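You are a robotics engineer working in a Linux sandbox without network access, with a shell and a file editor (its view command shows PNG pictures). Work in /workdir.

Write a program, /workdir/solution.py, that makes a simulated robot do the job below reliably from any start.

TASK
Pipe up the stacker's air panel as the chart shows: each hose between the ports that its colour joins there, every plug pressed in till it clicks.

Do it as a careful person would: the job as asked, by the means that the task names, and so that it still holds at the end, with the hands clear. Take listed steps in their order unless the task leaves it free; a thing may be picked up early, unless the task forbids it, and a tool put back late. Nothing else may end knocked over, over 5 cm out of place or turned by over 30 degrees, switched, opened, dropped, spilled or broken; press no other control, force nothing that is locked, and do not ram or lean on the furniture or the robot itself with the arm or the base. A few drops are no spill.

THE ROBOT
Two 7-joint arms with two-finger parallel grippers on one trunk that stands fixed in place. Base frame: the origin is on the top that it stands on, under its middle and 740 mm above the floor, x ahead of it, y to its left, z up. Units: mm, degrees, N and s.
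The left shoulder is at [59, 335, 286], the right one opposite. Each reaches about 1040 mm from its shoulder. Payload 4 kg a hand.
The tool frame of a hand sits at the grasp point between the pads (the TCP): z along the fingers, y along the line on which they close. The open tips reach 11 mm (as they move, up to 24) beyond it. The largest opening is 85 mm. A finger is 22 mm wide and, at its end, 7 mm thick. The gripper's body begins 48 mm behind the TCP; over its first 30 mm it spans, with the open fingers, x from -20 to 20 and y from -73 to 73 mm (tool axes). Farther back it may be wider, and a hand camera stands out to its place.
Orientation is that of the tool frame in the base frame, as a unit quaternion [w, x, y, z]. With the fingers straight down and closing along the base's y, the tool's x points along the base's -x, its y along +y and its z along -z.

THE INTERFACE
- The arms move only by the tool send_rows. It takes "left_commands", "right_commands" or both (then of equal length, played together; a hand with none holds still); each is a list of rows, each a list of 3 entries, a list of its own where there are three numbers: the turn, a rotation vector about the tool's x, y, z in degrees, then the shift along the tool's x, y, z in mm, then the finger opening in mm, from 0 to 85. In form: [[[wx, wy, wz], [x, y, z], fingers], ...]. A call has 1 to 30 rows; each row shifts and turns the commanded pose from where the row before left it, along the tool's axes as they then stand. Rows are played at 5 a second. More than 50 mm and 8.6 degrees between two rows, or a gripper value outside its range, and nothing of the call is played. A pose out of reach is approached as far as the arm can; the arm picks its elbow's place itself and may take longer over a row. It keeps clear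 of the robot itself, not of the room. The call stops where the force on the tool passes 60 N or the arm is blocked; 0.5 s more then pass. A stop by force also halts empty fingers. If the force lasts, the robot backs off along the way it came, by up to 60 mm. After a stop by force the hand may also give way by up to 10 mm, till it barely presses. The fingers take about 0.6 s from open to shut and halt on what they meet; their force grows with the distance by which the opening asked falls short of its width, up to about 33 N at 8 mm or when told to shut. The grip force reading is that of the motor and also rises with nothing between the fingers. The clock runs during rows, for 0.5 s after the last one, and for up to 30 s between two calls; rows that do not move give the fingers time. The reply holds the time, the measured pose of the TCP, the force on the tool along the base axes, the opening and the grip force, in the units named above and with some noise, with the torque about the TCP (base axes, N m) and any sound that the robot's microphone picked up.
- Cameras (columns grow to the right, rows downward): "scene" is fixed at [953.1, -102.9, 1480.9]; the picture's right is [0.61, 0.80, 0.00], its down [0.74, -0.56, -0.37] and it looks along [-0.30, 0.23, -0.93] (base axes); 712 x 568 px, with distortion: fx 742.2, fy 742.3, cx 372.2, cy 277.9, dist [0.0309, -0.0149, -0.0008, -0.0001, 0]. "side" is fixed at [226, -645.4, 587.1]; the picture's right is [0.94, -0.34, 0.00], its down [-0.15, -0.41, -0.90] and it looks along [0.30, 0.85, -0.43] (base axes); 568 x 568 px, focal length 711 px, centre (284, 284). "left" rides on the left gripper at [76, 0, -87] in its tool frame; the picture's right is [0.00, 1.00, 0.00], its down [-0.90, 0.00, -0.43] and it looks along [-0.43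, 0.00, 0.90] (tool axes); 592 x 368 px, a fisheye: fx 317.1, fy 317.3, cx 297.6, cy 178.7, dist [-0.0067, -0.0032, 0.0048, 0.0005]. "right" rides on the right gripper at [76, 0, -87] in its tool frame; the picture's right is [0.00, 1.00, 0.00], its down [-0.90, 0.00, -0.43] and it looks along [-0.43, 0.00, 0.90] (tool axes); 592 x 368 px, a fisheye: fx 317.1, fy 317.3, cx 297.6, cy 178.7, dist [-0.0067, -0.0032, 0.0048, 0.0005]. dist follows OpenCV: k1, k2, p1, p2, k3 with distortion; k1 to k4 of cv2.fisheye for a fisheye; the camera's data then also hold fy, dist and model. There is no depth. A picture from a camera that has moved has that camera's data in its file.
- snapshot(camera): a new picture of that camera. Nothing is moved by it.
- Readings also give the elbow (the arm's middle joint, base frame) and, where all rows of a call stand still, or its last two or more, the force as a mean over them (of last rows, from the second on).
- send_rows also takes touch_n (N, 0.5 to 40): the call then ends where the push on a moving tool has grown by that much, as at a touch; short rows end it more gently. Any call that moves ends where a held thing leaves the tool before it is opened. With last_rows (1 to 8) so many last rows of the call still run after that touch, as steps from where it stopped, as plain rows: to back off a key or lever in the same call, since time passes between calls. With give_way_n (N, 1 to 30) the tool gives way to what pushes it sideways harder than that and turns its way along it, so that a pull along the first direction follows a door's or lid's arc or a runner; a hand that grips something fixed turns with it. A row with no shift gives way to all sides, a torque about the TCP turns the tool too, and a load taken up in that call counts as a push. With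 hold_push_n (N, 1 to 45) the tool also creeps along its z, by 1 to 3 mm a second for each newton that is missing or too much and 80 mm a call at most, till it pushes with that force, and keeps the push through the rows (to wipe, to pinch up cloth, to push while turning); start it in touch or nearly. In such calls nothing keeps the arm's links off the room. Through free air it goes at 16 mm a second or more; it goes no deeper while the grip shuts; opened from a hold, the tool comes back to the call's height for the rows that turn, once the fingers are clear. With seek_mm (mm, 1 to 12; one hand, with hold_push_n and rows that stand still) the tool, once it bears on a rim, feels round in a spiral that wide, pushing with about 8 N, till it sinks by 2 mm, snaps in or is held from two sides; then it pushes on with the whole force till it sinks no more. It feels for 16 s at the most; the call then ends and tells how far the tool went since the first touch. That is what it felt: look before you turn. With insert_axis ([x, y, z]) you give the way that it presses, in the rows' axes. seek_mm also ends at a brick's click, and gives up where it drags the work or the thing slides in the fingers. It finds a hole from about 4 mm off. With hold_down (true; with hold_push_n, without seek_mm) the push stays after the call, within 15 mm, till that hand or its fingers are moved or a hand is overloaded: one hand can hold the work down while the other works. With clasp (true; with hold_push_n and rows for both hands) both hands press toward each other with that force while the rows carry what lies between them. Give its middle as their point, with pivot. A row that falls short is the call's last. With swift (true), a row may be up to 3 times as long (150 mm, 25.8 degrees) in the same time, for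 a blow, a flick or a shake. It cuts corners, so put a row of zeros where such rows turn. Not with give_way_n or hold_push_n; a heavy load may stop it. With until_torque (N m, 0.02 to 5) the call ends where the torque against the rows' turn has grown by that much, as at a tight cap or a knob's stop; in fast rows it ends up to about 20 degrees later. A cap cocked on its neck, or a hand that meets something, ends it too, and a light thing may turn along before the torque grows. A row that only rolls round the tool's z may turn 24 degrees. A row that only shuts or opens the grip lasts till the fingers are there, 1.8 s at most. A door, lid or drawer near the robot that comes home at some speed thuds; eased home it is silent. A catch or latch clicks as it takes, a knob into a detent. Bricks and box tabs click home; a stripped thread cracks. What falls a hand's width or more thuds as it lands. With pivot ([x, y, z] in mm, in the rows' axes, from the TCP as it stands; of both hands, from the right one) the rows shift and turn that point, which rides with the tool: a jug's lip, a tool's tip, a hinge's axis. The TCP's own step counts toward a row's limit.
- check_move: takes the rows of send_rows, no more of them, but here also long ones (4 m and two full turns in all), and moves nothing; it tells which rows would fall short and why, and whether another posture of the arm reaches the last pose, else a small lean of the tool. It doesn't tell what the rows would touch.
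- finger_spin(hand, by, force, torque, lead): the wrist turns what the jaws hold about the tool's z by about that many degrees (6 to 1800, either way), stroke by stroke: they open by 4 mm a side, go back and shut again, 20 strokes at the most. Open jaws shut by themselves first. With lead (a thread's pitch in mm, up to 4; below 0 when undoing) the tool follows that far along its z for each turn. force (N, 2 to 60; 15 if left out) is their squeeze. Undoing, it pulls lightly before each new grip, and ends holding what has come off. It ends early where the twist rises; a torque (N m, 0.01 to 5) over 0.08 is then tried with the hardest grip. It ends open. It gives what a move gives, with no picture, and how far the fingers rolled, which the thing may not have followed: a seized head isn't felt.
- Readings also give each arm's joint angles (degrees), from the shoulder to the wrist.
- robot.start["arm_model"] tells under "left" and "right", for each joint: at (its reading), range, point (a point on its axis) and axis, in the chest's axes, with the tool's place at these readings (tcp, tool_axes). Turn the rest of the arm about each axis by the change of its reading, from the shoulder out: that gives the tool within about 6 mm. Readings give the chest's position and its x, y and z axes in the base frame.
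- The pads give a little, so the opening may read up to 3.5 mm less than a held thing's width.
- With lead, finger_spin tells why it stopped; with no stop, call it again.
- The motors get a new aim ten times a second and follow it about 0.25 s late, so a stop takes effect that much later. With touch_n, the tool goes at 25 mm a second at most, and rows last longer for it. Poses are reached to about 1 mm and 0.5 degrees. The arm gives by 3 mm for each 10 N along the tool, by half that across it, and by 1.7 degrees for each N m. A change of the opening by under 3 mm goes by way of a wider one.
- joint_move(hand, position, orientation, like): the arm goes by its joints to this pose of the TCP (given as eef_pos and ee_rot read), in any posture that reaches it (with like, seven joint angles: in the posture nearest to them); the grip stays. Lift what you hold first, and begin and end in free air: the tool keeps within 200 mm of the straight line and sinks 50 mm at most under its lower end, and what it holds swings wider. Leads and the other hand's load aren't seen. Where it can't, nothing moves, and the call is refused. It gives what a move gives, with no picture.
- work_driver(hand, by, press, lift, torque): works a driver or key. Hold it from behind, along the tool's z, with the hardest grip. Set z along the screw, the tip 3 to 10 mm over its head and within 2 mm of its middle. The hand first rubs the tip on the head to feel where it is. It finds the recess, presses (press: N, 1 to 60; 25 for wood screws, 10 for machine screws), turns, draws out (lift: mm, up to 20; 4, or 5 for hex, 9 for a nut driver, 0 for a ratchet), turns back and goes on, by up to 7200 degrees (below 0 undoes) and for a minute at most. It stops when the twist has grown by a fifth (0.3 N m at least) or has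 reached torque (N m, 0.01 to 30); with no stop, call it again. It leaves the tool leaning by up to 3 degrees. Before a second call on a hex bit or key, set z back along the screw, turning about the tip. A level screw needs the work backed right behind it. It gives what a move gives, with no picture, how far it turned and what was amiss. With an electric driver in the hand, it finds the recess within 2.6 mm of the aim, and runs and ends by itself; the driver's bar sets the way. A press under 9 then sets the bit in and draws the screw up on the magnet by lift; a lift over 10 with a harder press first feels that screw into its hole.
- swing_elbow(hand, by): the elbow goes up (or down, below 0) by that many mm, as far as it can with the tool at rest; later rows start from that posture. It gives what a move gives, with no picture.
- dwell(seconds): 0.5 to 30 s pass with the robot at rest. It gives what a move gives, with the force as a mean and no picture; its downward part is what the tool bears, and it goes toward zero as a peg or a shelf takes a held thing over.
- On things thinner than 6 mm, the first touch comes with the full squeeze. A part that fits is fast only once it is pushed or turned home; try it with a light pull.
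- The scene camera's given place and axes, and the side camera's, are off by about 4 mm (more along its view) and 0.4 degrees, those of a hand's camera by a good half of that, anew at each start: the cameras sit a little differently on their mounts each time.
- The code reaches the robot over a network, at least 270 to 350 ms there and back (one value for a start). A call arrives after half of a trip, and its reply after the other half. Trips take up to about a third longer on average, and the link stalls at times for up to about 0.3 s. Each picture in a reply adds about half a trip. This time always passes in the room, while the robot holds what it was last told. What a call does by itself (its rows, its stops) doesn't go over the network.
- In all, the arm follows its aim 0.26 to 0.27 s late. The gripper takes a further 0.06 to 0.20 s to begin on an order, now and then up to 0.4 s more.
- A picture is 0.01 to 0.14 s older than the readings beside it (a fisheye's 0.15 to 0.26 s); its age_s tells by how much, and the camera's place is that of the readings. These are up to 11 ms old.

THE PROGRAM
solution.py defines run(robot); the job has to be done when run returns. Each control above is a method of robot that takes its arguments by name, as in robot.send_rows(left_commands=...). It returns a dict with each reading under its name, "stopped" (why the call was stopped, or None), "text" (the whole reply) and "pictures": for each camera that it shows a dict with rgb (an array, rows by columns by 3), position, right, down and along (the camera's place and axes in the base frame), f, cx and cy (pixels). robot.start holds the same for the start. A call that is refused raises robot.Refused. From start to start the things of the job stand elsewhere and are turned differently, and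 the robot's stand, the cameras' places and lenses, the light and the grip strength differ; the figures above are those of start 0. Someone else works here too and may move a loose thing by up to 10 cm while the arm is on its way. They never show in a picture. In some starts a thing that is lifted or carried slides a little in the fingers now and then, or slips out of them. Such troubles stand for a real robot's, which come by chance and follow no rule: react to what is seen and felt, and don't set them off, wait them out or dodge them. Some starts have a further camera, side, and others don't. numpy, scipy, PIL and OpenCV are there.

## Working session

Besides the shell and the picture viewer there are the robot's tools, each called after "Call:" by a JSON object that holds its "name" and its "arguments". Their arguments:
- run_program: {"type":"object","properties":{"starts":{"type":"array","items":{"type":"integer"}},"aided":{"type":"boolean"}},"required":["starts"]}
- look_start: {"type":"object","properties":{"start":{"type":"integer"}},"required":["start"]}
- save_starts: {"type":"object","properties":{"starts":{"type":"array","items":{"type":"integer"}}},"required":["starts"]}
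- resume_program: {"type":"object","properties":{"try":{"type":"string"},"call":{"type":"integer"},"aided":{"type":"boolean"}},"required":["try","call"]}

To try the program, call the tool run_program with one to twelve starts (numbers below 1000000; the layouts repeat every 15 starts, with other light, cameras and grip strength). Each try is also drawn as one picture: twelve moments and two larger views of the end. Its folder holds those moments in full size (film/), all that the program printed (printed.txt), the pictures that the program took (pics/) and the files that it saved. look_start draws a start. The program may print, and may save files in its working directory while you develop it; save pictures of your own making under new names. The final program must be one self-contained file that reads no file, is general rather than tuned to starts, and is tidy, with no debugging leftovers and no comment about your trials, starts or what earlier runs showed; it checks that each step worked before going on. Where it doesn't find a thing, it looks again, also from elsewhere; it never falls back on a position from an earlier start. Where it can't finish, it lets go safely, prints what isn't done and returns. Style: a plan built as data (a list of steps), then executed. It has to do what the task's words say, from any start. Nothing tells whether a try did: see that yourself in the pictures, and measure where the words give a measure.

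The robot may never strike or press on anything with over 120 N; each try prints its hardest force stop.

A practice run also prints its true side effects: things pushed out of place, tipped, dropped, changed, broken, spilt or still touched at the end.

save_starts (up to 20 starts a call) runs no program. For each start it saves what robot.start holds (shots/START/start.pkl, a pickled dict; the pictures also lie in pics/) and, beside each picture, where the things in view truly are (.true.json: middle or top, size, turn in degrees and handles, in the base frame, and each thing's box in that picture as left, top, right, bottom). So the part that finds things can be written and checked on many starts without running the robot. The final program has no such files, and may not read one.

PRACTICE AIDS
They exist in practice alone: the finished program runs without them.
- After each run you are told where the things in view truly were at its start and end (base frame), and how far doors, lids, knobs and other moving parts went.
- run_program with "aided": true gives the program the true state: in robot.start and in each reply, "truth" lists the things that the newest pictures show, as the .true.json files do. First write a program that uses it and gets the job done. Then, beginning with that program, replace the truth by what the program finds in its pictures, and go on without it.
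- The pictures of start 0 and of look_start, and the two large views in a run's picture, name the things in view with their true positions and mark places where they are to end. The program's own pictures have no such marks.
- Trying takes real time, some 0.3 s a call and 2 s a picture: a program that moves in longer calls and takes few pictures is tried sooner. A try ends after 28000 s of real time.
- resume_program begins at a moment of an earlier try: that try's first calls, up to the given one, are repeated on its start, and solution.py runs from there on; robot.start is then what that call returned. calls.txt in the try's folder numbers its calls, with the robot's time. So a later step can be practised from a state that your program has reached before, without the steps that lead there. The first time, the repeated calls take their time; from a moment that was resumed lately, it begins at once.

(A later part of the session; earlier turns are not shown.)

```bash
cd /workdir/dev; sed -n 255,295p src/70_plan.py; cat src/75_watch.py src/50_plugs.py
```

```text
    def second_plug(self, hose):
        """How to seat the plug that hangs from the arch, or None."""
        port = next(port for port in hose.ports if port != hose.seated[0].port)
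        self.pilot.take_stock(carried=hose.colour)
        anchor, plug, seated = hose.seated[0], hose.loose[0], self.room.seated(hose.colour, port)
        takes = self.holds(plug, hose, [self.pilot.cloud]).sum(0)
        seats = self.holds(seated, Hose(hose.colour, [anchor, seated]), [self.pilot.cloud]).sum(0)
        starts, ends = plug.frames(ROLLS), seated.frames(ROLLS)
        swing = wrap(bearing(seated.middle - anchor.middle) - bearing(plug.middle - anchor.middle))
        upright = turn(unit(np.cross(plug.axis, -UP)) * angle_between(plug.axis, -UP))
        twist = wrap(ROLLS - bearing(apply(upright, starts.R[..., 0]))[:, None] - swing)
        costs = takes[..., None] + seats[:, :, None] + strain(swing, twist)

        def options():
            for hand, tilt, i, j in cheapest(costs, 60):
                grip = grip_pose(TILTS[tilt], grip_depth(plug))
                way, cost = self.way_round(anchor, starts[i], ends[j], swing + twist[i, j], grip)
                yield Handling(HANDS[hand], plug, starts[i], grip, way, costs[hand, tilt, i, j] + cost, port, ends[j])

        return self.best(options(), 8)

    def way_round(self, anchor, start, seat, yaw, grip):
        """The best way for a plug round the hose's seated end to just over its port, and its cost."""
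        share = np.linspace(0, 1, 7)
        out = [(pose.p - anchor.middle) * [1, 1, 0] for pose in (start, seat)]
        angle = bearing(out[0]) + share * wrap(bearing(out[1]) - bearing(out[0]))
        tip = turn_of(turn(-yaw * UP) @ seat.R @ start.R.T)
        R = turn(share[:, None] * yaw * UP) @ turn(ramp(share, -0.1, 0.6)[:, None] * tip) @ start.R
        best = (None, np.inf)
        for height, bulge in zip(*grid([115, 160, 205, 245, 280], [0, -25, 45, 90])):
            radius = norm(out[0]) + share * (norm(out[1]) - norm(out[0])) + bulge * np.sin(np.pi * share)
            level = np.maximum(height * np.array([0.85, 1, 1, 1, 1, 1, 0.85]), max(start.p[2], seat.p[2]) + 40)
            places = anchor.middle * [1, 1, 0] + radius[:, None] * heading(angle) + level[:, None] * UP
            way = [Pose(p, r) for p, r in zip(places, R)] + [seat.shifted(HOVER * UP)]
            frames = steps_through([start, *way], 22, 15)[1:]
            tools, spheres = frames * grip, hand_spheres(16)
            touch = (self.pilot.cloud.cost(frames.points([[0, 0, s] for s in (20, 0, -25, -60)]), 7, 25) * 2
                     + self.pilot.cloud.cost(tools.points(spheres[:, :3]), spheres[:, 3], 16)
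                     + Cloud(Hose(anchor.colour, [anchor]).beads()).cost(tools.points(spheres[:, :3]), spheres[:, 3], 16))
            taut = np.hypot(radius, 1.25 * (level - anchor.middle[2])).max()
# ---------------------------------------------------------------- looking about

class Scout:
    """Keeps the room up to date with the cameras, using one hand at a time."""

    def __init__(self, rig, room, pilot):
        self.rig, self.room, self.pilot = rig, room, pilot
        self.survey = Survey(room, rig.mounts)
        self.hand, self.surveyed = "left", set()
        self.views = []          # the hands' latest pictures
        self.readings = None     # the robot's, at the newest of these
        self.scene_panel = None  # where the scene camera puts the panel

    def look(self):
        """What the hand's camera shows from where it is."""
        if self.readings is not self.rig.now or self.views[-1].mount is not self.rig.mounts[self.hand]:
            self.views, self.readings = self.views[-7:] + [self.rig.look(self.hand)], self.rig.now
        return self.views[-1]

    def look_at(self, target, *sides, **rate):
        self.pilot.aim(self.hand, target, *sides, **rate)
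        return self.look()

    def look_anew(self, target, distances, elevations, old):
        """Looks at a place from close by, and from another side than in these pictures."""
        sights = [view.pose.p - target for view in old if view.shows(target) and norm(view.pose.p - target) < 400]

        def rate(tools):
            eyes = tools.points([HAND_EYE])[:, 0] - target
            return norm(eyes) / 30 + sum(25 * shortfall(angle_between(eyes, sight), 70) for sight in sights)

        return self.look_at(target, distances, elevations, rate=rate)

    def scene(self):
        """A picture of the scene camera, which is set right by where the panel has been found to be."""
        view = self.rig.look("scene")
        if self.scene_panel is not None:
            view.mount.correction = view.given.inverse() * self.room.panel * self.scene_panel.inverse() * view.given
        return view

    def use(self, hand):
        """Goes on with this hand, the other one out of its way."""
        if hand != self.hand:
            self.pilot.park(self.hand)
            self.hand = hand
        if hand not in self.surveyed:
            self.survey_ports()

    # ---- the panel and the chart

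    def find_panel(self):
        """With the scene camera; failing that, also with the hands' cameras while the arms stand elsewhere."""
        room = self.room
        room.panel = self.scene_panel = find_panel(self.rig.look("scene"))
        for hand, aside in itertools.product(HANDS, (0, -220, 220)):
            if room.panel is None:
                self.pilot.stand_at(hand, self.rig.home[hand].shifted(np.array([[0, aside, 200], [-80, aside, 150]])))
                self.scene_panel = find_panel(self.rig.look("scene"))
                room.panel = self.scene_panel or find_panel(self.rig.look(hand))
        if room.panel is None:
            raise Setback("the panel isn't in view")
        room.claim(room.panel.points([(x, y, 0) for x in PANEL_BLOCKS[0, :2] for y in PANEL_BLOCKS[0, 2:4]]))

    @staticmethod
    def unlike(views):
        """A cost for tool poses that are turned like those of these pictures."""
        return lambda tools: sum(8 * shortfall(norm(turn_of(view.tool.R.T @ tools.R)), 130) for view in views)

    def read_chart(self):
        """Finds the chart and learns from it which ports each colour joins."""
        room, colours = self.room, {}
        for attempt in range(6):
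            target = room.panel.points([0, 350, 130]) if room.chart is None else room.chart.points([0, 70, 125])
            front = bearing(-room.panel.R[:, 1]) + np.array([-30, 0, 30])
            view = self.look_at(target, [360 + 25 * attempt], [45, 55], front, rate=self.unlike(self.views))
            chart = find_chart(view, norm(view.pose.p - target))
            if chart is not None:
                room.chart = chart
                colours.update(read_chart(view, chart))
            for colour, hose in room.hoses.items():
                hose.ports = [port for port in colours if colours[port] == colour]
            if all(len(hose.ports) == 2 for hose in room.hoses.values()):
                room.claim(room.chart.points([[-CHART_HALF_WIDTH, 0, 0], [CHART_HALF_WIDTH, 0, 0]]))
                return
        raise Setback("the chart can't be read")

    def survey_ports(self):
        """Looks at the ports from several sides, to learn the panel's pose and how the hand's camera sits."""
        taken, count = [], 0
        for attempt in range(7):
            shift, distance = [(0, 270), (-70, 210), (70, 210)][attempt % 3]
            view = self.look_at(self.room.panel.points(PANEL_MIDDLE + [shift, 0, 0]), [distance, distance + 60, distance + 120],
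                                [55, 70, 85], range(0, 360, 45), rate=self.unlike(taken))
            taken.append(view)
            count += self.survey.add(view, 7 if count else 14) >= 2
            if count >= 3:
                break
        if not count:
            raise Setback("the ports can't be made out")
        self.surveyed.add(self.hand)

    def gaping(self, view, plug):
        """Whether a picture shows the open mouth of the port in which this plug should sit."""
        mouth = self.room.port(plug.port)
        sight = view.pose.p - mouth
        return (view.shows(mouth + 9 * heading(np.arange(0, 360, 60))).all() and norm(sight) < 400
                and 0.3 < unit(sight)[2] < 0.87 and find_mouth(view, mouth, 2.0) is not None
                and view.sample(view.layer(plug.colour), plug.at(np.arange(-9, 4))).mean() < 0.4)

    def check_ports(self):
        """Looks the panel over from several sides; a plug that has come out is no longer taken as seated."""
        views = []
        for shift in (-80, 80, 0):
            views.append(self.look_anew(self.room.panel.points(PANEL_MIDDLE + [shift, 0, 0]), [280, 330, 380], [40, 52], views))
        for hose in self.room.hoses.values():
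            hose.plugs = [plug for plug in hose.plugs if not (plug.port and any(self.gaping(view, plug) for view in views))]

    # ---- the hoses

    def find_hoses(self):
        """Notes where the hoses lie, as far as the pictures show it."""
        room, scene = self.room, self.scene()
        for colour, hose in room.hoses.items():
            spotted = spot_lying(scene, colour, room.may_hold_plug, 4)
            for view in self.views:
                spotted += [settle([view], plug, room) for plug in spot_lying(view, colour, room.may_hold_plug) if plug.match > 0.35]
            support = {plug: plug.match + 0.5 * sum(other.match ** 2 for other in spotted if norm(other.middle - plug.middle) < 14)
                       + 0.3 * bool(plug.views) for plug in spotted if plug.match > 0.42}
            hose.plugs = apart(sorted(support, key=support.get, reverse=True))[:2]
            if len(hose.plugs) == 2:
                fit_sway([scene], hose)
            room.claim(hose.beads()[:, :3])

    def refresh(self, hose, dismissed=()):
        """Brings a hose's loose plugs up to date with what the hand sees, and returns those that it sees."""
        view, room = self.look(), self.room
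        if any(view in plug.views for plug in hose.loose):
            return [plug for plug in hose.loose if view in plug.views]

        def allowed(points):
            free = [norm(points - plug.middle) > 18 for plug in [*hose.seated, *dismissed]]
            return np.all([room.may_hold_plug(points), points[:, 2] > -25, *free], 0)

        fresh, known = spot(view, hose.colour, room, allowed), []
        for plug in hose.loose:
            if view.shows(plug.at(np.array([-10, 10]))).all() and norm(plug.middle - view.pose.p) < 420:
                plug = follow_up(view, plug, fresh, room) or replace(plug, match=0.6 * plug.match)
            known.append(plug)
        seen = distinct([plug for plug in known + fresh if view in plug.views and plug.match > 0.36], view)
        unseen = [plug for plug in known if view not in plug.views and plug.match > 0.3]
        hose.plugs = apart(hose.seated + sorted(seen + unseen, key=lambda plug: -plug.match))[:2]
        return [plug for plug in hose.loose if plug in seen]

    def leads(self, hose):
        """The places at which to seek a hose's loose plugs, the likeliest first."""
        room = self.room
        if hose.seated:
            anchor = hose.seated[0].middle
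            yield from [anchor, anchor, *(anchor + 150 * heading(np.arange(0, 360, 90)) - 40 * UP)]
            return
        for _ in range(2):
            plugs = apart(distinct(spot_lying(scene := self.scene(), hose.colour, room.may_hold_plug, 4), scene), 120)
            yield from (plug.middle for plug in plugs[:2] if plug.match > 0.4)
            yield room.panel.points(PANEL_MIDDLE)
            self.pilot.park(self.hand)
        x, y = grid([-330, 270, -30, -520, 440], [-50, 170, 350])
        places = room.panel.points(np.stack([x, y, 0 * x + SLEEVE_RADIUS], -1))
        yield from places[room.may_hold_plug(places) & (room.outside(places) < 150)]

    def locate(self, hose):
        """Looks till one of a hose's loose plugs is known for certain, and the other one if it is near."""
        leads, dismissed, looked, close_looks = self.leads(hose), [], [], 0
        for _ in range(24):
            sure = [plug for plug in self.refresh(hose, dismissed) if certain(plug)]
            if sure and (len(hose.seated + sure) == 2 or close_looks >= 2 or close_looks and all(p.flat for p in hose.loose)):
                if not hose.seated:
                    self.room.claim(hose.beads()[:, :3])
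                return
            if close_looks >= 4:
                dismissed, hose.plugs, close_looks = dismissed + hose.loose, hose.seated, 0
            looked = looked[-3:] + [self.look()]
            if hose.loose:
                plug, close_looks = hose.loose[0], close_looks + 1
                target = np.mean([p.middle for p in hose.loose if norm(p.middle - plug.middle) < 130], 0)
                sides = [170, 220, 280], [55, 75] if plug.lying else [30, 42, 55]
            else:
                target, sides = next(leads, None), ([280, 340], [40, 55] if hose.seated else [60, 80])
                if target is None:
                    break
            with contextlib.suppress(Unreachable):
                self.look_anew(target, *sides, looked)
        raise Setback(f"no loose {hose.colour} plug can be made out")


# ---------------------------------------------------------------- finding the plugs

def plug_match(view, colour, middles, axes):
    """How well plugs at these places explain a picture, up to about 1; what is hidden counts for nothing."""
    sight = unit(middles - view.pose.p)
    facing = dot(sight, axes)[:, None, None]
    side = unit(np.cross(axes, sight))[:, None]
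    depth = np.cross(axes[:, None], side)
    ahead = np.cross(sight[:, None], side)
    step = np.maximum(1.3, 1.1 * view.pixel_size(middles))[:, None, None]

    # Six parts of four pairs of points each, one point on the plug's colour and one off it: the sleeve's
    # two sides, its two ends where nipple and ferrule leave them free, the hose, and the sleeve's middle.
    across, along = (v[:, None] for v in grid([-1.0, 1.0], [-9.5, -3.0, 3.0, 9.5]))
    outline, outward = [along * axes[:, None] + SLEEVE_RADIUS * across * side], [across * side]
    end, across = (v[:, None] for v in grid([-1.0, 1.0], [-0.78, -0.65, 0.65, 0.78]))
    bulge = end * np.sqrt(1 - across ** 2) * np.sign(facing)
    outline.append(end * SLEEVE_HALF * axes[:, None] + SLEEVE_RADIUS * (across * side + bulge * depth))
    outward.append(end * ahead)
    outline, outward = np.concatenate(outline, 1), np.concatenate(outward, 1)
    along, across = (v[:, None] for v in grid([-28.0, -35.0], [-1.0, 1.0]))
    hose, flank = along * axes[:, None], across * (HOSE_RADIUS + 2.5 + step) * side
    core = np.array([[-8.0], [-3.0], [3.0], [8.0]]) * axes[:, None]
    front = np.array([[21.0], [25.0], [29.0], [33.0]]) * axes[:, None]
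    inside = np.concatenate([outline - step * outward, hose, core], 1)
    outside = np.concatenate([outline + step * outward, hose + flank, front], 1)
    values = view.sample(view.layer(colour) + 2 * view.free, middles[:, None] + np.stack([inside, outside]))
    seen = (values.min(0) >= 1.999).reshape(-1, 6, 4)
    parts = (contrast(colour, *(values - 2)).reshape(-1, 6, 4) * seen).sum(-1) / 4
    share = seen.mean(-1)
    worst = np.where(share > 0.4, parts / np.maximum(share, 0.4), 1).min(-1)
    return 0.65 * parts.mean(-1) + 0.35 * worst * share.mean(-1)


def trail(view, plug):
    """How clearly a picture shows a hose that leaves the plug, from 0 to 1; what is hidden counts for half."""
    root, back = view.project(plug.at(np.array([-23.0, -24.0]))) @ [1, 1j]
    size = view.pixel_size(plug.middle)
    stretch = np.clip(abs(back - root) * size, 0.6, 1.0) / size
    lean, bend = (v[:, None] for v in grid(np.radians(np.arange(-24, 25, 8)), np.radians(np.arange(-10, 11, 2))))
    course = np.exp(1j * (np.angle(back - root) + lean + bend * np.arange(12)))
    flank = 1j * course * ((HOSE_RADIUS + 3) / size + 1)
    points = root + 5 * stretch * np.cumsum(course, 1) + np.array([0, 1, -1])[:, None, None] * flank
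    values = values_at(view.layer(plug.colour) + 2 * view.free, np.stack([points.real, points.imag], -1)) - 2
    ridge = contrast(plug.colour, values[0], values[1:].max(0)).clip(0, 0.7) / 0.7
    return np.where(values.min(0) > -0.001, ridge, 0.5).mean(1).max()


def polish(view, plug, level=None):
    """The plug near this one that matches a picture best; lying flat at a level if one is given."""
    R = frame(plug.axis, UP if plug.lying else [1, 0, 0])
    spread = [3, 3, 1e-6, 1e-6, 8] if level else [5, 5, 5, 14, 14]

    def unpack(x):
        return plug.middle + x[..., :3], unit(np.insert(np.radians(x[..., 3:]), 2, 1.0, -1) @ R.T)

    x, match = anneal(lambda x: plug_match(view, plug.colour, *unpack(x)), np.zeros(5), spread, 8, 72)
    return Plug(plug.colour, *unpack(x), match)


def distinct(plugs, view, gap=11.0):
    """The best matching plugs first, without those that show in the same place as a better one."""
    kept = []
    for plug in sorted(plugs, key=lambda p: -p.match):
        sight = plug.middle - view.pose.p
        if all(norm(np.cross(sight, unit(other.middle - view.pose.p))) > gap for other in kept):
            kept.append(plug)
    return kept


def likeliest(view, colour, middles, axes, most):
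    """Those of these plugs that a picture bears out best."""
    match = plug_match(view, colour, middles, axes)
    plugs = distinct([Plug(colour, middles[i], axes[i], match[i]) for i in np.argsort(-match)[:600]], view)[:5 * most]
    return sorted(plugs, key=lambda plug: -plug.match - 0.6 * trail(view, plug))[:most]


def spot_lying(view, colour, allowed, most=3):
    """The plugs that seem to lie flat on the bench in a picture, at allowed places."""
    size = abs(view.pose.p[2]) / view.f[0] * 1.15
    middles = view.on_level(peaks(view.layer(colour), SLEEVE_RADIUS / size, 0.06, 150), SLEEVE_RADIUS)
    middles = middles[allowed(middles)]
    if not len(middles):
        return []
    index, yaw, along = grid(np.arange(len(middles)), np.arange(0, 360, 15), [-4, 0, 4])
    plugs = likeliest(view, colour, middles[index] + along[:, None] * heading(yaw), heading(yaw), most)
    return [polish(view, plug, SLEEVE_RADIUS) for plug in plugs]


def spot_anywhere(view, colour, allowed, most=3):
    """The plugs, at any height and slope, that a picture seems to show at allowed places."""
    pixels = np.concatenate([peaks(view.layer(colour), radius, 0.06, 40) for radius in (7, 11, 17)])
    middles = (view.pose.p + np.geomspace(95, 460, 13)[:, None, None] * view.rays(pixels)).reshape(-1, 3)
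    middles = middles[allowed(middles)]
    if not len(middles):
        return []
    slopes = [(0, 1), (18, 6), (42, 10), (66, 14), (90, 20), (118, 12), (150, 6)]
    axes = np.concatenate([heading(np.arange(n) * 360 / n) * np.sin(np.radians(s)) - UP * np.cos(np.radians(s))
                           for s, n in slopes])
    i, j = grid(np.arange(len(middles)), np.arange(len(axes)))
    return [polish(view, plug) for plug in likeliest(view, colour, middles[i], axes[j], most)]


def spot(view, colour, room, allowed):
    """The plugs that a hand's picture shows at allowed places, measured, the clearest first."""
    guesses = spot_lying(view, colour, allowed) + spot_anywhere(view, colour, allowed)
    plugs = [settle([view], plug, room) for plug in guesses if plug.match > 0.35]
    return distinct([plug for plug in plugs if allowed(plug.middle[None])[0]], view)


def settle(views, plug, room):
    """Measures a plug; as lying flat on the bench or the plate unless the pictures tell otherwise."""
    eye = views[-1].pose.p
    sight = unit(plug.middle - eye)
    best = measure(views, plug)
    if len(views) == 1:
        mirrored = Plug(plug.colour, best.middle, best.axis - 2 * (best.axis @ sight) * sight)
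        best = min(best, measure(views, mirrored), key=lambda fit: fit.misfit + 25 * fit.axis[2] ** 2 * (1 - fit.axis[2] ** 2))
    if best.middle[2] < 35 and sight[2] < -0.2:
        level = SLEEVE_RADIUS + min(room.ground(best.middle), PANEL_BLOCKS[0, 4])
        middle = best.middle + (len(views) == 1) * sight * (level - best.middle[2]) / sight[2]
        flat = measure(views, Plug(plug.colour, middle, unit(best.axis - sight * best.axis[2] / sight[2])), level)
        if flat.misfit < best.misfit + 18:
            return flat
    return best


def follow_up(view, known, fresh, room):
    """A known plug measured anew with one more picture, in which these plugs were spotted; None if it isn't there."""
    sight = view.pose.p - known.middle
    views = [old for old in known.views if angle_between(old.pose.p - known.middle, sight) > 15][-2:] + [view]
    starts = [known] + [plug for plug in fresh if norm(plug.middle - known.middle) < 25]
    fits = [fit for fit in (settle(views, start, room) for start in starts) if fit.agreed]
    return min(fits, key=lambda fit: fit.misfit, default=None)


def certain(plug):
    """Whether a plug is known well enough to reach for it: seen lying flat, or from two sides."""
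    sights = np.array([view.pose.p - plug.middle for view in plug.views]).reshape(-1, 3)
    spread = angle_between(sights[:, None], sights).max(initial=0)
    return plug.match > 0.62 and (spread > 28 or plug.flat and norm(sights).min() < 330)


def fit_sway(views, hose):
    """Bends the model of a hose between its two plugs to where the pictures show it."""
    layers = [cv2.GaussianBlur(view.layer(hose.colour), (0, 0), 1.5)
              - cv2.GaussianBlur(view.layer(hose.colour), (0, 0), 3.0 / view.pixel_size(hose.plugs[0].middle) + 4)
              for view in views]

    def score(x):
        curves = hose_curves(*hose.plugs, x.reshape(-1, 2, 3))
        match = [view.sample(layer, curves).clip(0, 0.3).mean(-1) for view, layer in zip(views, layers)]
        return np.mean(match, 0) / 0.3 - 0.05 * (x ** 2).mean(-1) / 50 ** 2

    hose.sway = anneal(score, np.zeros(6), [45, 45, 5] * 2, 10, 240)[0].reshape(2, 3)
```

```bash
cd /workdir/dev; cat src/40_view.py src/48_outline.py; cat lg.py sh.py lib.py fake.py t11.py
```

```text
# ---------------------------------------------------------------- pictures

class Mount:
    """What is learnt about one camera: how it really sits, and the colour it gives the bench."""

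    def __init__(self, spread):
        self.spread = np.array(spread, float)
        self.tints = []
        self.learn(np.zeros(6))

    def learn(self, error):
        self.error, self.correction = error, small_pose(error)


class View:
    """One picture with the geometry of its camera."""

    def __init__(self, picture, mount, tool=None, opening=None):
        self.mount, self.tool, self.opening = mount, tool, opening
        u, _, v = np.linalg.svd(np.array([picture["right"], picture["down"], picture["along"]], float).T)
        self.given = Pose(np.array(picture["position"], float), u @ v)
        self.f = np.array([picture["f"], picture.get("fy", picture["f"])], float)
        self.centre = np.array([picture["cx"], picture["cy"]], float)
        self.k = np.array(picture.get("dist", np.zeros(5)), float)
        self.fisheye = picture.get("model") == "fisheye"
        rgb = np.asarray(picture["rgb"], np.float32)
        self.rgb = rgb / self._bench_colour(rgb)
        self.layers = {}
        self.free = self._past_fingers()

    def _bench_colour(self, rgb):
        pixels = rgb[::3, ::3].reshape(-1, 3) + 1
        grey = pixels.mean(1)
        pale = np.ptp(pixels, axis=1) < 0.4 * grey
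        low, high = np.percentile(grey[pale], (60, 95))
        colour = np.median(pixels[pale & (grey >= low) & (grey <= high)], 0)
        self.mount.tints.append(colour / colour.mean())
        return (np.median(self.mount.tints, 0) * colour.mean()).astype(np.float32)

    def _past_fingers(self):
        """One where the picture shows the room, zero where it shows the hand that carries the camera."""
        free = np.ones(self.rgb.shape[:2], np.float32)
        if self.tool is not None:
            h, tip = self.opening / 2, finger_reach(self.opening)
            parts = ([(11, h, tip), (11, h + 8, tip), (11, h, tip - 38), (11, h + 15, tip - 38), (11, h + 12, tip - 14)],
                     [(20, h + 2, tip - 40), (14, h + 38, tip - 48), (14, h / 2 + 56, -84), (20, 6, -84)],
                     [(30, 0, -70), (30, 30, -70), (30, 0, -80), (30, 30, -80)])
            for corners, side in itertools.product(parts, (1, -1)):
                points = self.tool.points([(x * s, y * side, z) for x, y, z in corners for s in (1, -1)])
                cv2.fillConvexPoly(free, cv2.convexHull(self.project(points).round().astype(np.int32)), 0)
        return free

    @property
    def pose(self):
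        return self.given * self.mount.correction

    def _distort(self, n):
        k, x, y = self.k, n[..., :1], n[..., 1:]
        r2 = x * x + y * y
        if self.fisheye:
            return n * (1 + r2 * (k[0] + r2 * (k[1] + r2 * (k[2] + r2 * k[3]))))
        skew = np.concatenate([2 * k[2] * x * y + k[3] * (r2 + 2 * x * x), k[2] * (r2 + 2 * y * y) + 2 * k[3] * x * y], -1)
        return n * (1 + r2 * (k[0] + r2 * (k[1] + r2 * k[4]))) + skew

    def project(self, points, pose=None):
        c = (pose or self.pose).local(points)
        if self.fisheye:
            r = np.hypot(c[..., :1], c[..., 1:2]) + 1e-9
            n = c[..., :2] / r * np.minimum(np.arctan2(r, c[..., 2:]), 1.6)
        else:
            n = np.clip(c[..., :2] / np.maximum(c[..., 2:], 1), -1.5, 1.5)
        return self._distort(n) * self.f + self.centre

    def rays(self, pixels):
        seen = (np.asarray(pixels, float) - self.centre) / self.f
        n = seen.copy()
        for _ in range(6):
            n += seen - self._distort(n)
        r = norm(n)[..., None] + 1e-9
        c = np.concatenate([n * np.sin(r) / r, np.cos(r)] if self.fisheye else [n, np.ones_like(r)], -1)
        return unit(c) @ self.pose.R.T

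    def on_level(self, pixels, z):
        """Where these pixels' rays meet the level z."""
        rays, eye = self.rays(pixels), self.pose.p
        return eye + rays * (z - eye[2]) / np.minimum(rays[..., 2:], -1e-3)

    def shows(self, points):
        return self.sample(self.free, points) > 0.99

    def sample(self, layer, points):
        """The layer's values at the places where these points show."""
        return values_at(layer, self.project(points))

    def pixel_size(self, points):
        """How many mm a pixel spans at these points."""
        return norm(points - self.given.p) / self.f[0]

    def layer(self, colour):
        """How much each pixel looks like this colour, from 0 to 1."""
        if colour not in self.layers:
            self.layers[colour] = likeness(self.rgb, colour) * self.free
        return self.layers[colour]


def values_at(layer, pixels, blend=cv2.INTER_LINEAR):
    """A layer's values at these pixels; zero outside the picture."""
    flat = pixels.astype(np.float32).reshape(-1, 2)
    values = cv2.remap(layer, np.resize(flat, (-(-len(flat) // 1024), 1024, 2)), None, blend)
    return values.reshape((-1,) + layer.shape[2:])[:len(flat)].reshape(pixels.shape[:-1] + layer.shape[2:])


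def likeness(rgb, colour):
    """For colours given as shares of the bench's colour."""
    r, g, b = np.moveaxis(rgb, -1, 0)
    top = rgb.max(-1) + 0.06
    if colour == "blue":
        return ramp((b - np.maximum(r, g)) / top, 0.10, 0.40)
    if colour == "green":
        return ramp((g - r) / top, 0.12, 0.42) * ramp((g - b) / top, 0.0, 0.10)
    if colour == "red":
        return ramp((r - np.maximum(g, b)) / top, 0.15, 0.55) * ramp((g - b) / top, 0.22, 0.12)
    if colour == "black":
        return ramp(np.log(top), -0.1, -2.1) * ramp(np.ptp(rgb, axis=-1) / top, 0.45, 0.25)
    golden = ramp((np.minimum(r, g) - b) / top, 0.12, 0.52)
    if colour == "yellow":
        return golden * ramp(g / (r + 0.01), 0.76, 0.86)
    return golden * ramp(g / (r + 0.01), 0.50, 0.62)


def contrast(colour, inside, outside):
    """How well two likenesses fit a thing of this colour against something else; a shadow is half black."""
    if colour == "black":
        return ramp(inside, 0.15, 0.35) * np.clip(5 * (inside - outside), -1, 1)
    return inside - outside


def blobs(layer, smallest, largest):
    """The middles of the patches in a layer whose area in pixels lies between these."""
    _, _, stats, middles = cv2.connectedComponentsWithStats((layer > 0.5).astype(np.uint8))
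    area = stats[1:, cv2.CC_STAT_AREA]
    return middles[1:][(area >= smallest) & (area <= largest)]


def peaks(layer, radius, least, most=60):
    """The pixels, strongest first, at which a layer shows a round patch of about this radius."""
    patch = cv2.GaussianBlur(layer, (0, 0), 0.6 * radius) - cv2.GaussianBlur(layer, (0, 0), 1.5 * radius)
    size = 2 * int(np.ceil(radius)) + 1
    rows, cols = np.nonzero((patch >= cv2.dilate(patch, np.ones((size, size), np.uint8))) & (patch > least))
    return np.stack([cols, rows], -1)[np.argsort(-patch[rows, cols])[:most]].astype(float)


# ---------------------------------------------------------------- measuring a plug by the outline of its sleeve

SIDE_POINTS = grid([-1.0, 1.0], np.linspace(-10.5, 10.5, 8))             # side, place along the sleeve
END_POINTS = grid([-1.0, 1.0], np.radians([-60, -49, -38, 38, 49, 60]))  # end, angle round its rim
RIM_RADIUS, RIM_HALF = 7.85, 12.75                                       # a sleeve's size as its rounded edges show it
EDGE_NOISE, VIEW_SHIFT, VIEW_BLOOM = 0.3, 0.7, 0.2                       # pixels, mm, pixels


def outline(view, middles, axes, nudge=0.0):
    """The pixels of points on the outlines of sleeves; nudge slides the points along the outline."""
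    middles, axes = middles[..., None, :], axes[..., None, :]
    eye = view.pose.p - middles
    height = dot(eye, axes)[..., None]
    near, share = unit(eye - height * axes), RIM_RADIUS / np.maximum(norm(eye - height * axes)[..., None], 9)
    across = np.cross(axes, near)
    side, along = (v[:, None] for v in SIDE_POINTS)
    sides = (along + nudge) * axes + RIM_RADIUS * (side * np.sqrt(1 - share ** 2) * across + share * near)
    end, angle = END_POINTS[0][:, None], END_POINTS[1][:, None] + nudge / RIM_RADIUS
    bulge = np.where(end * height > RIM_HALF, -1, 1)
    ends = end * RIM_HALF * axes + RIM_RADIUS * (np.sin(angle) * across + bulge * np.cos(angle) * near)
    return view.project(middles + np.concatenate([sides, ends], -2))


def find_edges(view, colour, middle, axis, reach):
    """Seeks the sleeve's edge across its outline: the pixels, the normals, which are found and which are in sight."""
    pixels = outline(view, middle, axis)
    normals = unit(outline(view, middle, axis, 0.3) - pixels)[:, ::-1] * [1, -1]
    normals *= np.sign(dot(normals, pixels - view.project(middle)))[:, None]
    t = np.arange(-reach - 3, reach + 3.01, 0.25)
    lines = pixels[:, None] + t[:, None] * normals[:, None]
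    rgb, like = values_at(view.rgb, lines, cv2.INTER_CUBIC), values_at(view.layer(colour), lines)
    slope = norm(np.roll(rgb, 2, 1) - np.roll(rgb, -2, 1))
    leaves = contrast(colour, np.roll(like, 7, 1), np.roll(like, -7, 1))
    best = (slope / (rgb.max(-1) + 0.3) * leaves.clip(0) * np.exp(-0.5 * (t / reach) ** 2) * (np.abs(t) <= reach)).argmax(1)
    rows = np.arange(len(best))
    weight = (slope - 0.5 * slope[rows, best, None]).clip(1e-9) * (np.abs(t - t[best, None]) < 1.6)
    offset = weight @ t / weight.sum(1)
    free = values_at(view.free, lines)
    in_sight = free[:, np.abs(t) <= 3].min(1) > 0.99
    return pixels + offset[:, None] * normals, normals, in_sight & (leaves[rows, best] > 0.25), in_sight


def measure(views, plug, level=None):
    """Fits a plug to its edges in the pictures, as lying flat with its middle at a level if one is given.

    Each picture may be a little shifted and blurred on its own.
    """
    base = frame(plug.axis, UP if plug.lying else [1, 0, 0])
    x = np.zeros(5 + 3 * len(views))
    spread = np.array([30, 30, 30, 40, 40] + [VIEW_SHIFT, VIEW_SHIFT, VIEW_BLOOM] * len(views))
    steps = np.vstack([np.zeros(len(x)), 0.02 * np.eye(len(x))])

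    def unpack(x):
        own = x[..., 5:].reshape(x.shape[:-1] + (-1, 3))
        middle = plug.middle + x[..., :3]
        axis = unit(np.insert(np.radians(x[..., 3:5]), 2, 1.0, -1) @ base.T)
        return middle, axis, [(middle + own[..., i, :2] @ view.pose.R[:, :2].T, own[..., i, 2:]) for i, view in enumerate(views)]

    for reach in (6.0, 4.0, 2.5, 2.0):
        _, axis, seen = unpack(x)
        edges = [find_edges(view, plug.colour, place, axis, reach) for view, (place, _) in zip(views, seen)]
        found = np.concatenate([edge[2] for edge in edges])
        for _ in range(4):
            middle, axis, seen = unpack(x + steps)
            misses = np.hstack([dot(outline(view, place, axis) - pixels, normals) + bloom
                                for view, (place, bloom), (pixels, normals, _, _) in zip(views, seen, edges)]) / EDGE_NOISE
            beliefs = (x + steps) / spread
            if level is not None:
                beliefs = np.column_stack([beliefs, (middle[:, 2] - level) / 0.6, np.degrees(axis[:, 2]) / 1.0])
            trust = found / np.sqrt(1 + (misses[0] / reach) ** 2)
            terms = np.hstack([misses * trust, beliefs])
            J = (terms[1:] - terms[0]) / 0.02
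            x = x - np.linalg.solve(J @ J.T + 0.02 * np.eye(len(x)), J @ terms[0])
    in_sight = np.array([edge[3] for edge in edges])
    errors = np.where(found, np.abs(misses[0]), 99).reshape(in_sight.shape)
    middle, axis, seen = unpack(x)
    fit = Plug(plug.colour, middle, axis, views=list(views), flat=level is not None)
    fit.misfit = (4 * np.log1p((np.minimum(errors, 5) / 2) ** 2) * in_sight).sum() + (beliefs[0] ** 2).sum()
    agreement = ((errors < 3) & in_sight).sum(1) / np.maximum(in_sight.sum(1), 14)
    matches = agreement * [plug_match(view, plug.colour, place[None], axis[None])[0] * (0.4 + 0.6 * trail(view, fit))
                           for view, (place, _) in zip(views, seen)]
    fit.match = matches.max() + 0.25 * np.sort([0, *matches])[-2]
    fit.agreed = agreement.min() > 0.5 and matches.min() > 0.2
    return fit


import sys,re
run=sys.argv[1]; a,b=int(sys.argv[2]),int(sys.argv[3]); n=0; full=len(sys.argv)>4
for l in open(f'/workdir/runs/{run}/log.txt'):
    m=re.match(r'\s+#(\d+)',l)
    if m: n=int(m.group(1))
    if a<=n<=b:
        l=re.sub(r' t=\d+ cpu \d+ real \d+| cpu \d+|\.0\b','',l.strip())
        l=re.sub(r'the force on the tool changed by as much.*','TOUCH',l); l=re.sub(r'it sank and bears.*','SANK',l)
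        l=re.sub(r'\(look<|<fit|<execute','',l); l=re.sub(r'\s+',' ',l).replace('[ ','[').replace(' ]',']')
        if not full:
            if l.startswith('route'): continue
            l=re.sub(r' q\[[^]]*\]','',l)
            if ' dq ' in l: l=re.sub(r' F\[[^]]*\]','',l)
        print(l[:230])
# sh.py run n n n ... : montage of logged pictures
from lib import *
D=readlog(sys.argv[1]); ims=[]
for a in sys.argv[2:]:
    d=min(D,key=lambda d:abs(d['n']-int(a))); im=d['pic']['rgb'].copy()
    if d['cam']=='scene': im=im[60:428,60:652].copy()
    ims.append(cv2.putText(im,f"{d['n']} {d['cam']}",(4,14),0,.5,(255,0,255),1))
save('m1',mont(ims,2 if len(ims)<=4 else 3))
import glob, pickle, json, time, sys, os
_src=''.join(open(f).read() for f in sorted(glob.glob('/workdir/dev/src/*.py')))
open('/tmp/_all.py','w').write(_src)
exec(compile(_src,'/tmp/_all.py','exec'))
np.set_printoptions(precision=2, suppress=True, linewidth=170)
from mont import mont
def start(s): return pickle.load(open(f'/workdir/shots/{s}/start.pkl','rb'))
def truth(s,cam='scene'): return json.load(open(f'/workdir/shots/{s}/pics/000_{cam}.true.json'))['things']
def save(name,im): cv2.imwrite('/workdir/dev/'+name+'.png',np.clip(im,0,255).astype(np.uint8)[...,::-1])
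def q2R(q): return Rotation.from_quat([q[1],q[2],q[3],q[0]]).as_matrix()
def readlog(run):
    out=[]
    with open(f'/workdir/runs/{run}/log.pkl','rb') as f:
        while True:
            try: d=pickle.load(f)
            except EOFError: break
            d['pic']['rgb']=cv2.imdecode(d['pic']['rgb'],-1); out.append(d)
    return out
def views(run,err=None):
    mounts={h:Mount([2.5]*3+[.3]*3) for h in HANDS}; mounts['scene']=Mount([6]*3+[.5]*3); mounts['side']=Mount([6]*3+[.5]*3)
    V=[]
    for d in readlog(run):
        c=d['cam']; n=d['now']
        hand=(Pose(np.array(n[c+'_eef_pos']),q2R(n[c+'_ee_rot'])),n[c+'_grip_width']) if c in HANDS else ()
        v=View(d['pic'],mounts[c],*hand); v.raw=d['pic']['rgb']; v.n=d['n']; v.cam=c; v.who=d['who']; v.truth=d['truth']; v.now=n
        mounts[c].learn(d['err']); V.append(v)
    return V,mounts
# kinematic stand-in for the robot, to try the planning offline
from lib import *
class Fake:
    class Refused(Exception): pass
    def __init__(s,k):
        s.start=start(k); s.now=dict(s.start); s.t=0
        chest=Pose(np.array(s.start['chest position']),np.array(s.start['chest axes']).T)
        s.arms={h:Arm(s.start['arm_model'][h],chest) for h in HANDS}
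    def _set(s,h,q):
        T=s.arms[h].chain(q)[2]; x,y,z,w=Rotation.from_matrix(T.R).as_quat()
        s.now={**s.now,h+'_joint angles':list(q),h+'_eef_pos':list(T.p),h+'_ee_rot':[w,x,y,z],'time':s.t,'stopped':None}; return s.now
    def joint_move(s,hand,position,orientation,like):
        s.t+=1.3+np.abs(np.array(like)-s.now[hand+'_joint angles']).max()/19; return s._set(hand,np.array(like))
    def send_rows(s,**k):
        h='left' if 'left_commands' in k else 'right'; q=np.array(s.now[h+'_joint angles']); T=s.arms[h].chain(q)[2]
        for w,d,g in k[h+'_commands']:
            T=T*Pose(np.array(d,float),turn(w)); q,ok=s.arms[h].follow(q,T); s.t+=.2
            if not ok or s.arms[h].margin(q)<0: print('      !! short',q)
        s.t+=.9; s.now={**s.now,h+'_grip_width':g if g>0 else 16}
        return s._set(h,q)
    def snapshot(s,camera): return {'pictures':{camera:s.start['pictures'][camera]}}
from t10 import *
for s in map(int,sys.argv[1:]):
    f,rig,room,pilot,pl,ch=setup(s)
    known = [room.panel.points([(x, y, 0) for x in PANEL_BLOCKS[0, :2] for y in PANEL_BLOCKS[0, 2:4]]),room.chart.points([[-CHART_HALF_WIDTH, 0, 0], [CHART_HALF_WIDTH, 0, 0]])]
    room.claim(np.concatenate(known + [hose.curve() for hose in room.hoses.values()]))
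    yaw=bearing(room.panel.R[:,0])
    def show(tag,o,t0):
        if o is None: print('  ',tag,None); return
        tilt=90-angle_between(o.grip.R[:,2],UP)
        print(f"   {tag} {o.plug.colour} {o.hand} cost {o.cost:.1f} tilt {tilt:.0f} plug {room.panel.local(o.plug.middle).round()} x-from {wrap(bearing(o.start.R[:,0])-yaw):.0f}",
          f"-> {o.port} from {wrap(bearing(o.seat.R[:,0])-yaw):.0f} top {max(w.p[2] for w in o.way):.0f}" if o.port else f"-> {room.panel.local(o.way[-1].p).round()} dir {wrap(bearing(o.way[-1].R[:,2])-yaw):.0f} dip {o.way[-1].R[2,2]:.2f}",'%.1fs'%(time.time()-t0))
    print('start',s)
    for col in pl.order():
        hose=room.hoses[col]; t0=time.time(); o=pl.first_plug(hose)
        if o is None:
            o=pl.staging(hose); show('stage',o,t0)
            if o is None: continue
            moved=o.rest*o.plug.frames(0).inverse(); hose.plugs=[Plug(col,moved.points(p.middle),moved.R@p.axis,1.) for p in hose.plugs]
            t0=time.time(); o=pl.first_plug(hose)
        show('first',o,t0)
        if o is None: continue
        side=np.sign(o.start.local(hose.other(o.plug).middle)[1])
        hose.plugs=pl.hanging(room.seated(col,o.port),bearing(side*o.seat.R[:,1])).plugs
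        t0=time.time(); o2=pl.second_plug(hose); show('second',o2,t0)
        room.hoses[col]=Hose(col,[room.seated(col,p) for p in JO[col]])
```

View /workdir/start0/pics/000_scene.png

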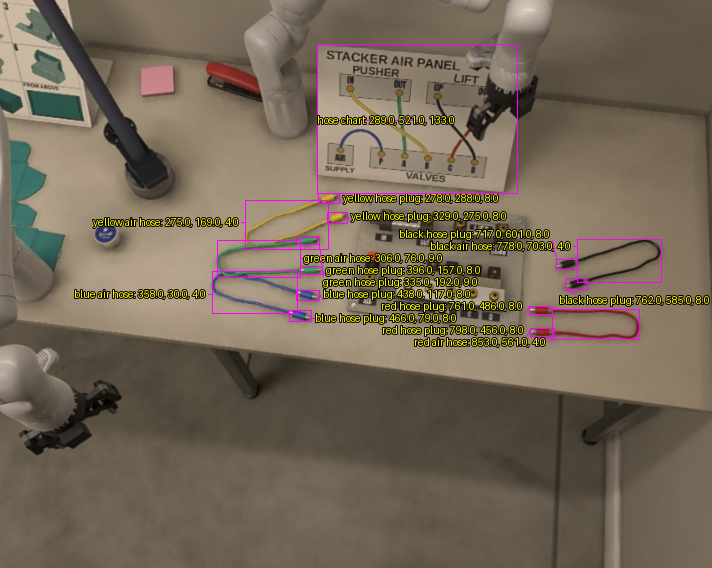

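```bash
cd /workdir/dev; cat t10.py; ls /workdir/runs; cat /workdir/runs/009_*9*/printed.txt | cut -c1-200 | head -70
```

```text
from fake import *
JO={'blue':['AIR','P'],'green':['A','OUT'],'yellow':['B','IN'],'red':['C','DOWN'],'black':['D','UP']}
def setup(s):
    f=Fake(s); rig=Rig(f); room=Room(); pilot=Pilot(rig,room); v=rig.look('scene'); room.panel=find_panel(v)
    T=truth(s); T2=sum([truth(s,c) for c in ('left','right')],[])
    ch=[t for t in T+T2 if t['name']=='hose chart']
    pc=room.panel.points(PANEL_MIDDLE)
    offs=[]
    for col in COLOURS:
        for t in T:
            if t['name']==col+' hose plug':
                a=heading(t['yaw']+90.); c=np.array(t['centre']); a=a*np.sign(a@(pc-c))
                room.hoses[col].plugs.append(Plug(col,c-1.5*a,a,1.))
        for p in spot_lying(v,col,room.may_hold_plug,3):
            q=min(room.hoses[col].plugs,key=lambda q:norm(q.middle-p.middle))
            if p.match>.7: offs.append(q.middle-p.middle)
    room.panel.p[:2]+=np.median(offs,0)[:2]
    if ch: t=ch[0]; room.chart=level_pose(*(np.array(t['centre'])-95*heading(t['yaw']+90.))[:2],t['yaw'])
    else: room.chart=room.panel*level_pose(50,270,0)
    for c in JO: room.hoses[c].ports=JO[c]
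    return f,rig,room,pilot,Planner(rig,room,pilot),bool(ch)
if __name__=='__main__':
  for s in map(int,sys.argv[1:]):
    f,rig,room,pilot,pl,ch=setup(s); t0=time.time()
    order=pl.order(); print('start',s,'yaw %.0f'%bearing(room.panel.R[:,0]),'chart',room.panel.local(room.chart.p)[:2].round(),ch,order,'%.0fs'%(time.time()-t0))
    for col in order:
        pilot.take_stock(); ports=JO[col]; cl=[room.cloud(col)]
        tables={a:pl.port_costs(col,a,b,cl) for a,b in (ports,ports[::-1])}
        sc=pl.seating_costs(ports,tables,[1]); pk,chs=pl.pick_costs(room.hoses[col])
        tot=sc+np.minimum(pk,STAGING_COST)[...,None]; i=np.unravel_index(tot.argmin(),tot.shape)
        yaw=bearing(room.panel.R[:,0]); first=tables[ports[i[0]]][0].sum(0)[i[2:]]
        print(f"   {col:6} {ports[i[0]]:4} side {i[1]} {HANDS[i[2]]:5} tilt {TILTS[i[3]]:.0f} from {wrap(ROLLS[i[4]]-yaw):4.0f} land {wrap(ROLLS[i[4]]-yaw+(-90,90)[i[1]]):4.0f} total {tot.min():.1f} pick {pk[i[1:4]]:.1f} first {first:.1f} best2 {tables[ports[1-i[0]]][2].sum(0).min():.1f}")
        room.hoses[col]=Hose(col,[room.seated(col,p) for p in ports])
002_start0
003_start0
004_start0
005_start0
006_start0
006_start13
006_start6
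006_start9
007_start0
007_start6
007_start9
008_start0
008_start13
008_start6
008_start9
009_start0
009_start6
009_start9
010_start9
011_start0
#34 fit the green hose: the second green plug can't be reached
#34 fit the green hose: the second green plug can't be reached
#34 fit the green hose: the second green plug can't be reached
#34 fit the green hose: the second green plug can't be reached
#34 fit the green hose: the second green plug can't be reached
#70 fit the black hose: the black plug didn't click into UP
#96 fit the black hose: no loose black plug can be made out
#125 fit the black hose: no loose black plug can be made out
#137 fit the black hose: no loose black plug can be made out
#154 fit the black hose: no loose black plug can be made out
#182 fit the yellow hose: the second yellow plug can't be reached
#182 fit the yellow hose: the second yellow plug can't be reached
#182 fit the yellow hose: the second yellow plug can't be reached
#182 fit the yellow hose: the second yellow plug can't be reached
#182 fit the yellow hose: the second yellow plug can't be reached
#192 fit the blue hose: the fingers met something on their way to the blue plug
#200 fit the blue hose: the fingers met something on their way to the blue plug
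#208 fit the blue hose: the fingers met something on their way to the blue plug
#216 fit the blue hose: the fingers met something on their way to the blue plug
#224 fit the blue hose: the fingers met something on their way to the blue plug
#254 fit the red hose: the red plug didn't click into DOWN
#308 fit the red hose: no loose red plug can be made out
#315 fit the red hose: the red hose is out of reach
#320 fit the red hose: the red hose is out of reach
#322 fit the red hose: the red hose is out of reach
#329 fit the green hose: the second green plug can't be reached
#329 fit the green hose: the second green plug can't be reached
#329 fit the green hose: the second green plug can't be reached
#329 fit the green hose: the second green plug can't be reached
#329 fit the green hose: the second green plug can't be reached
#379 fit the yellow hose: no loose yellow plug can be made out
#392 fit the yellow hose: no loose yellow plug can be made out
#410 fit the yellow hose: no loose yellow plug can be made out
#417 fit the yellow hose: no loose yellow plug can be made out
#436 fit the yellow hose: no loose yellow plug can be made out
#450 fit the blue hose: the fingers met something on their way to the blue plug
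#462 fit the blue hose: the fingers met something on their way to the blue plug
#477 fit the blue hose: the blue plug isn't where it was
#490 fit the blue hose: the fingers met something on their way to the blue plug
#502 fit the blue hose: the blue plug isn't where it was
#508 fit the red hose: the red hose is out of reach
#567 fit the red hose: no loose red plug can be made out
#607 fit the red hose: no loose red plug can be made out
#653 fit the red hose: no loose red plug can be made out
#701 fit the red hose: no loose red plug can be made out
#710 Not done: fit the green hose; fit the yellow hose; fit the blue hose; fit the red hose
real 3527 s, cpu 780 s
```

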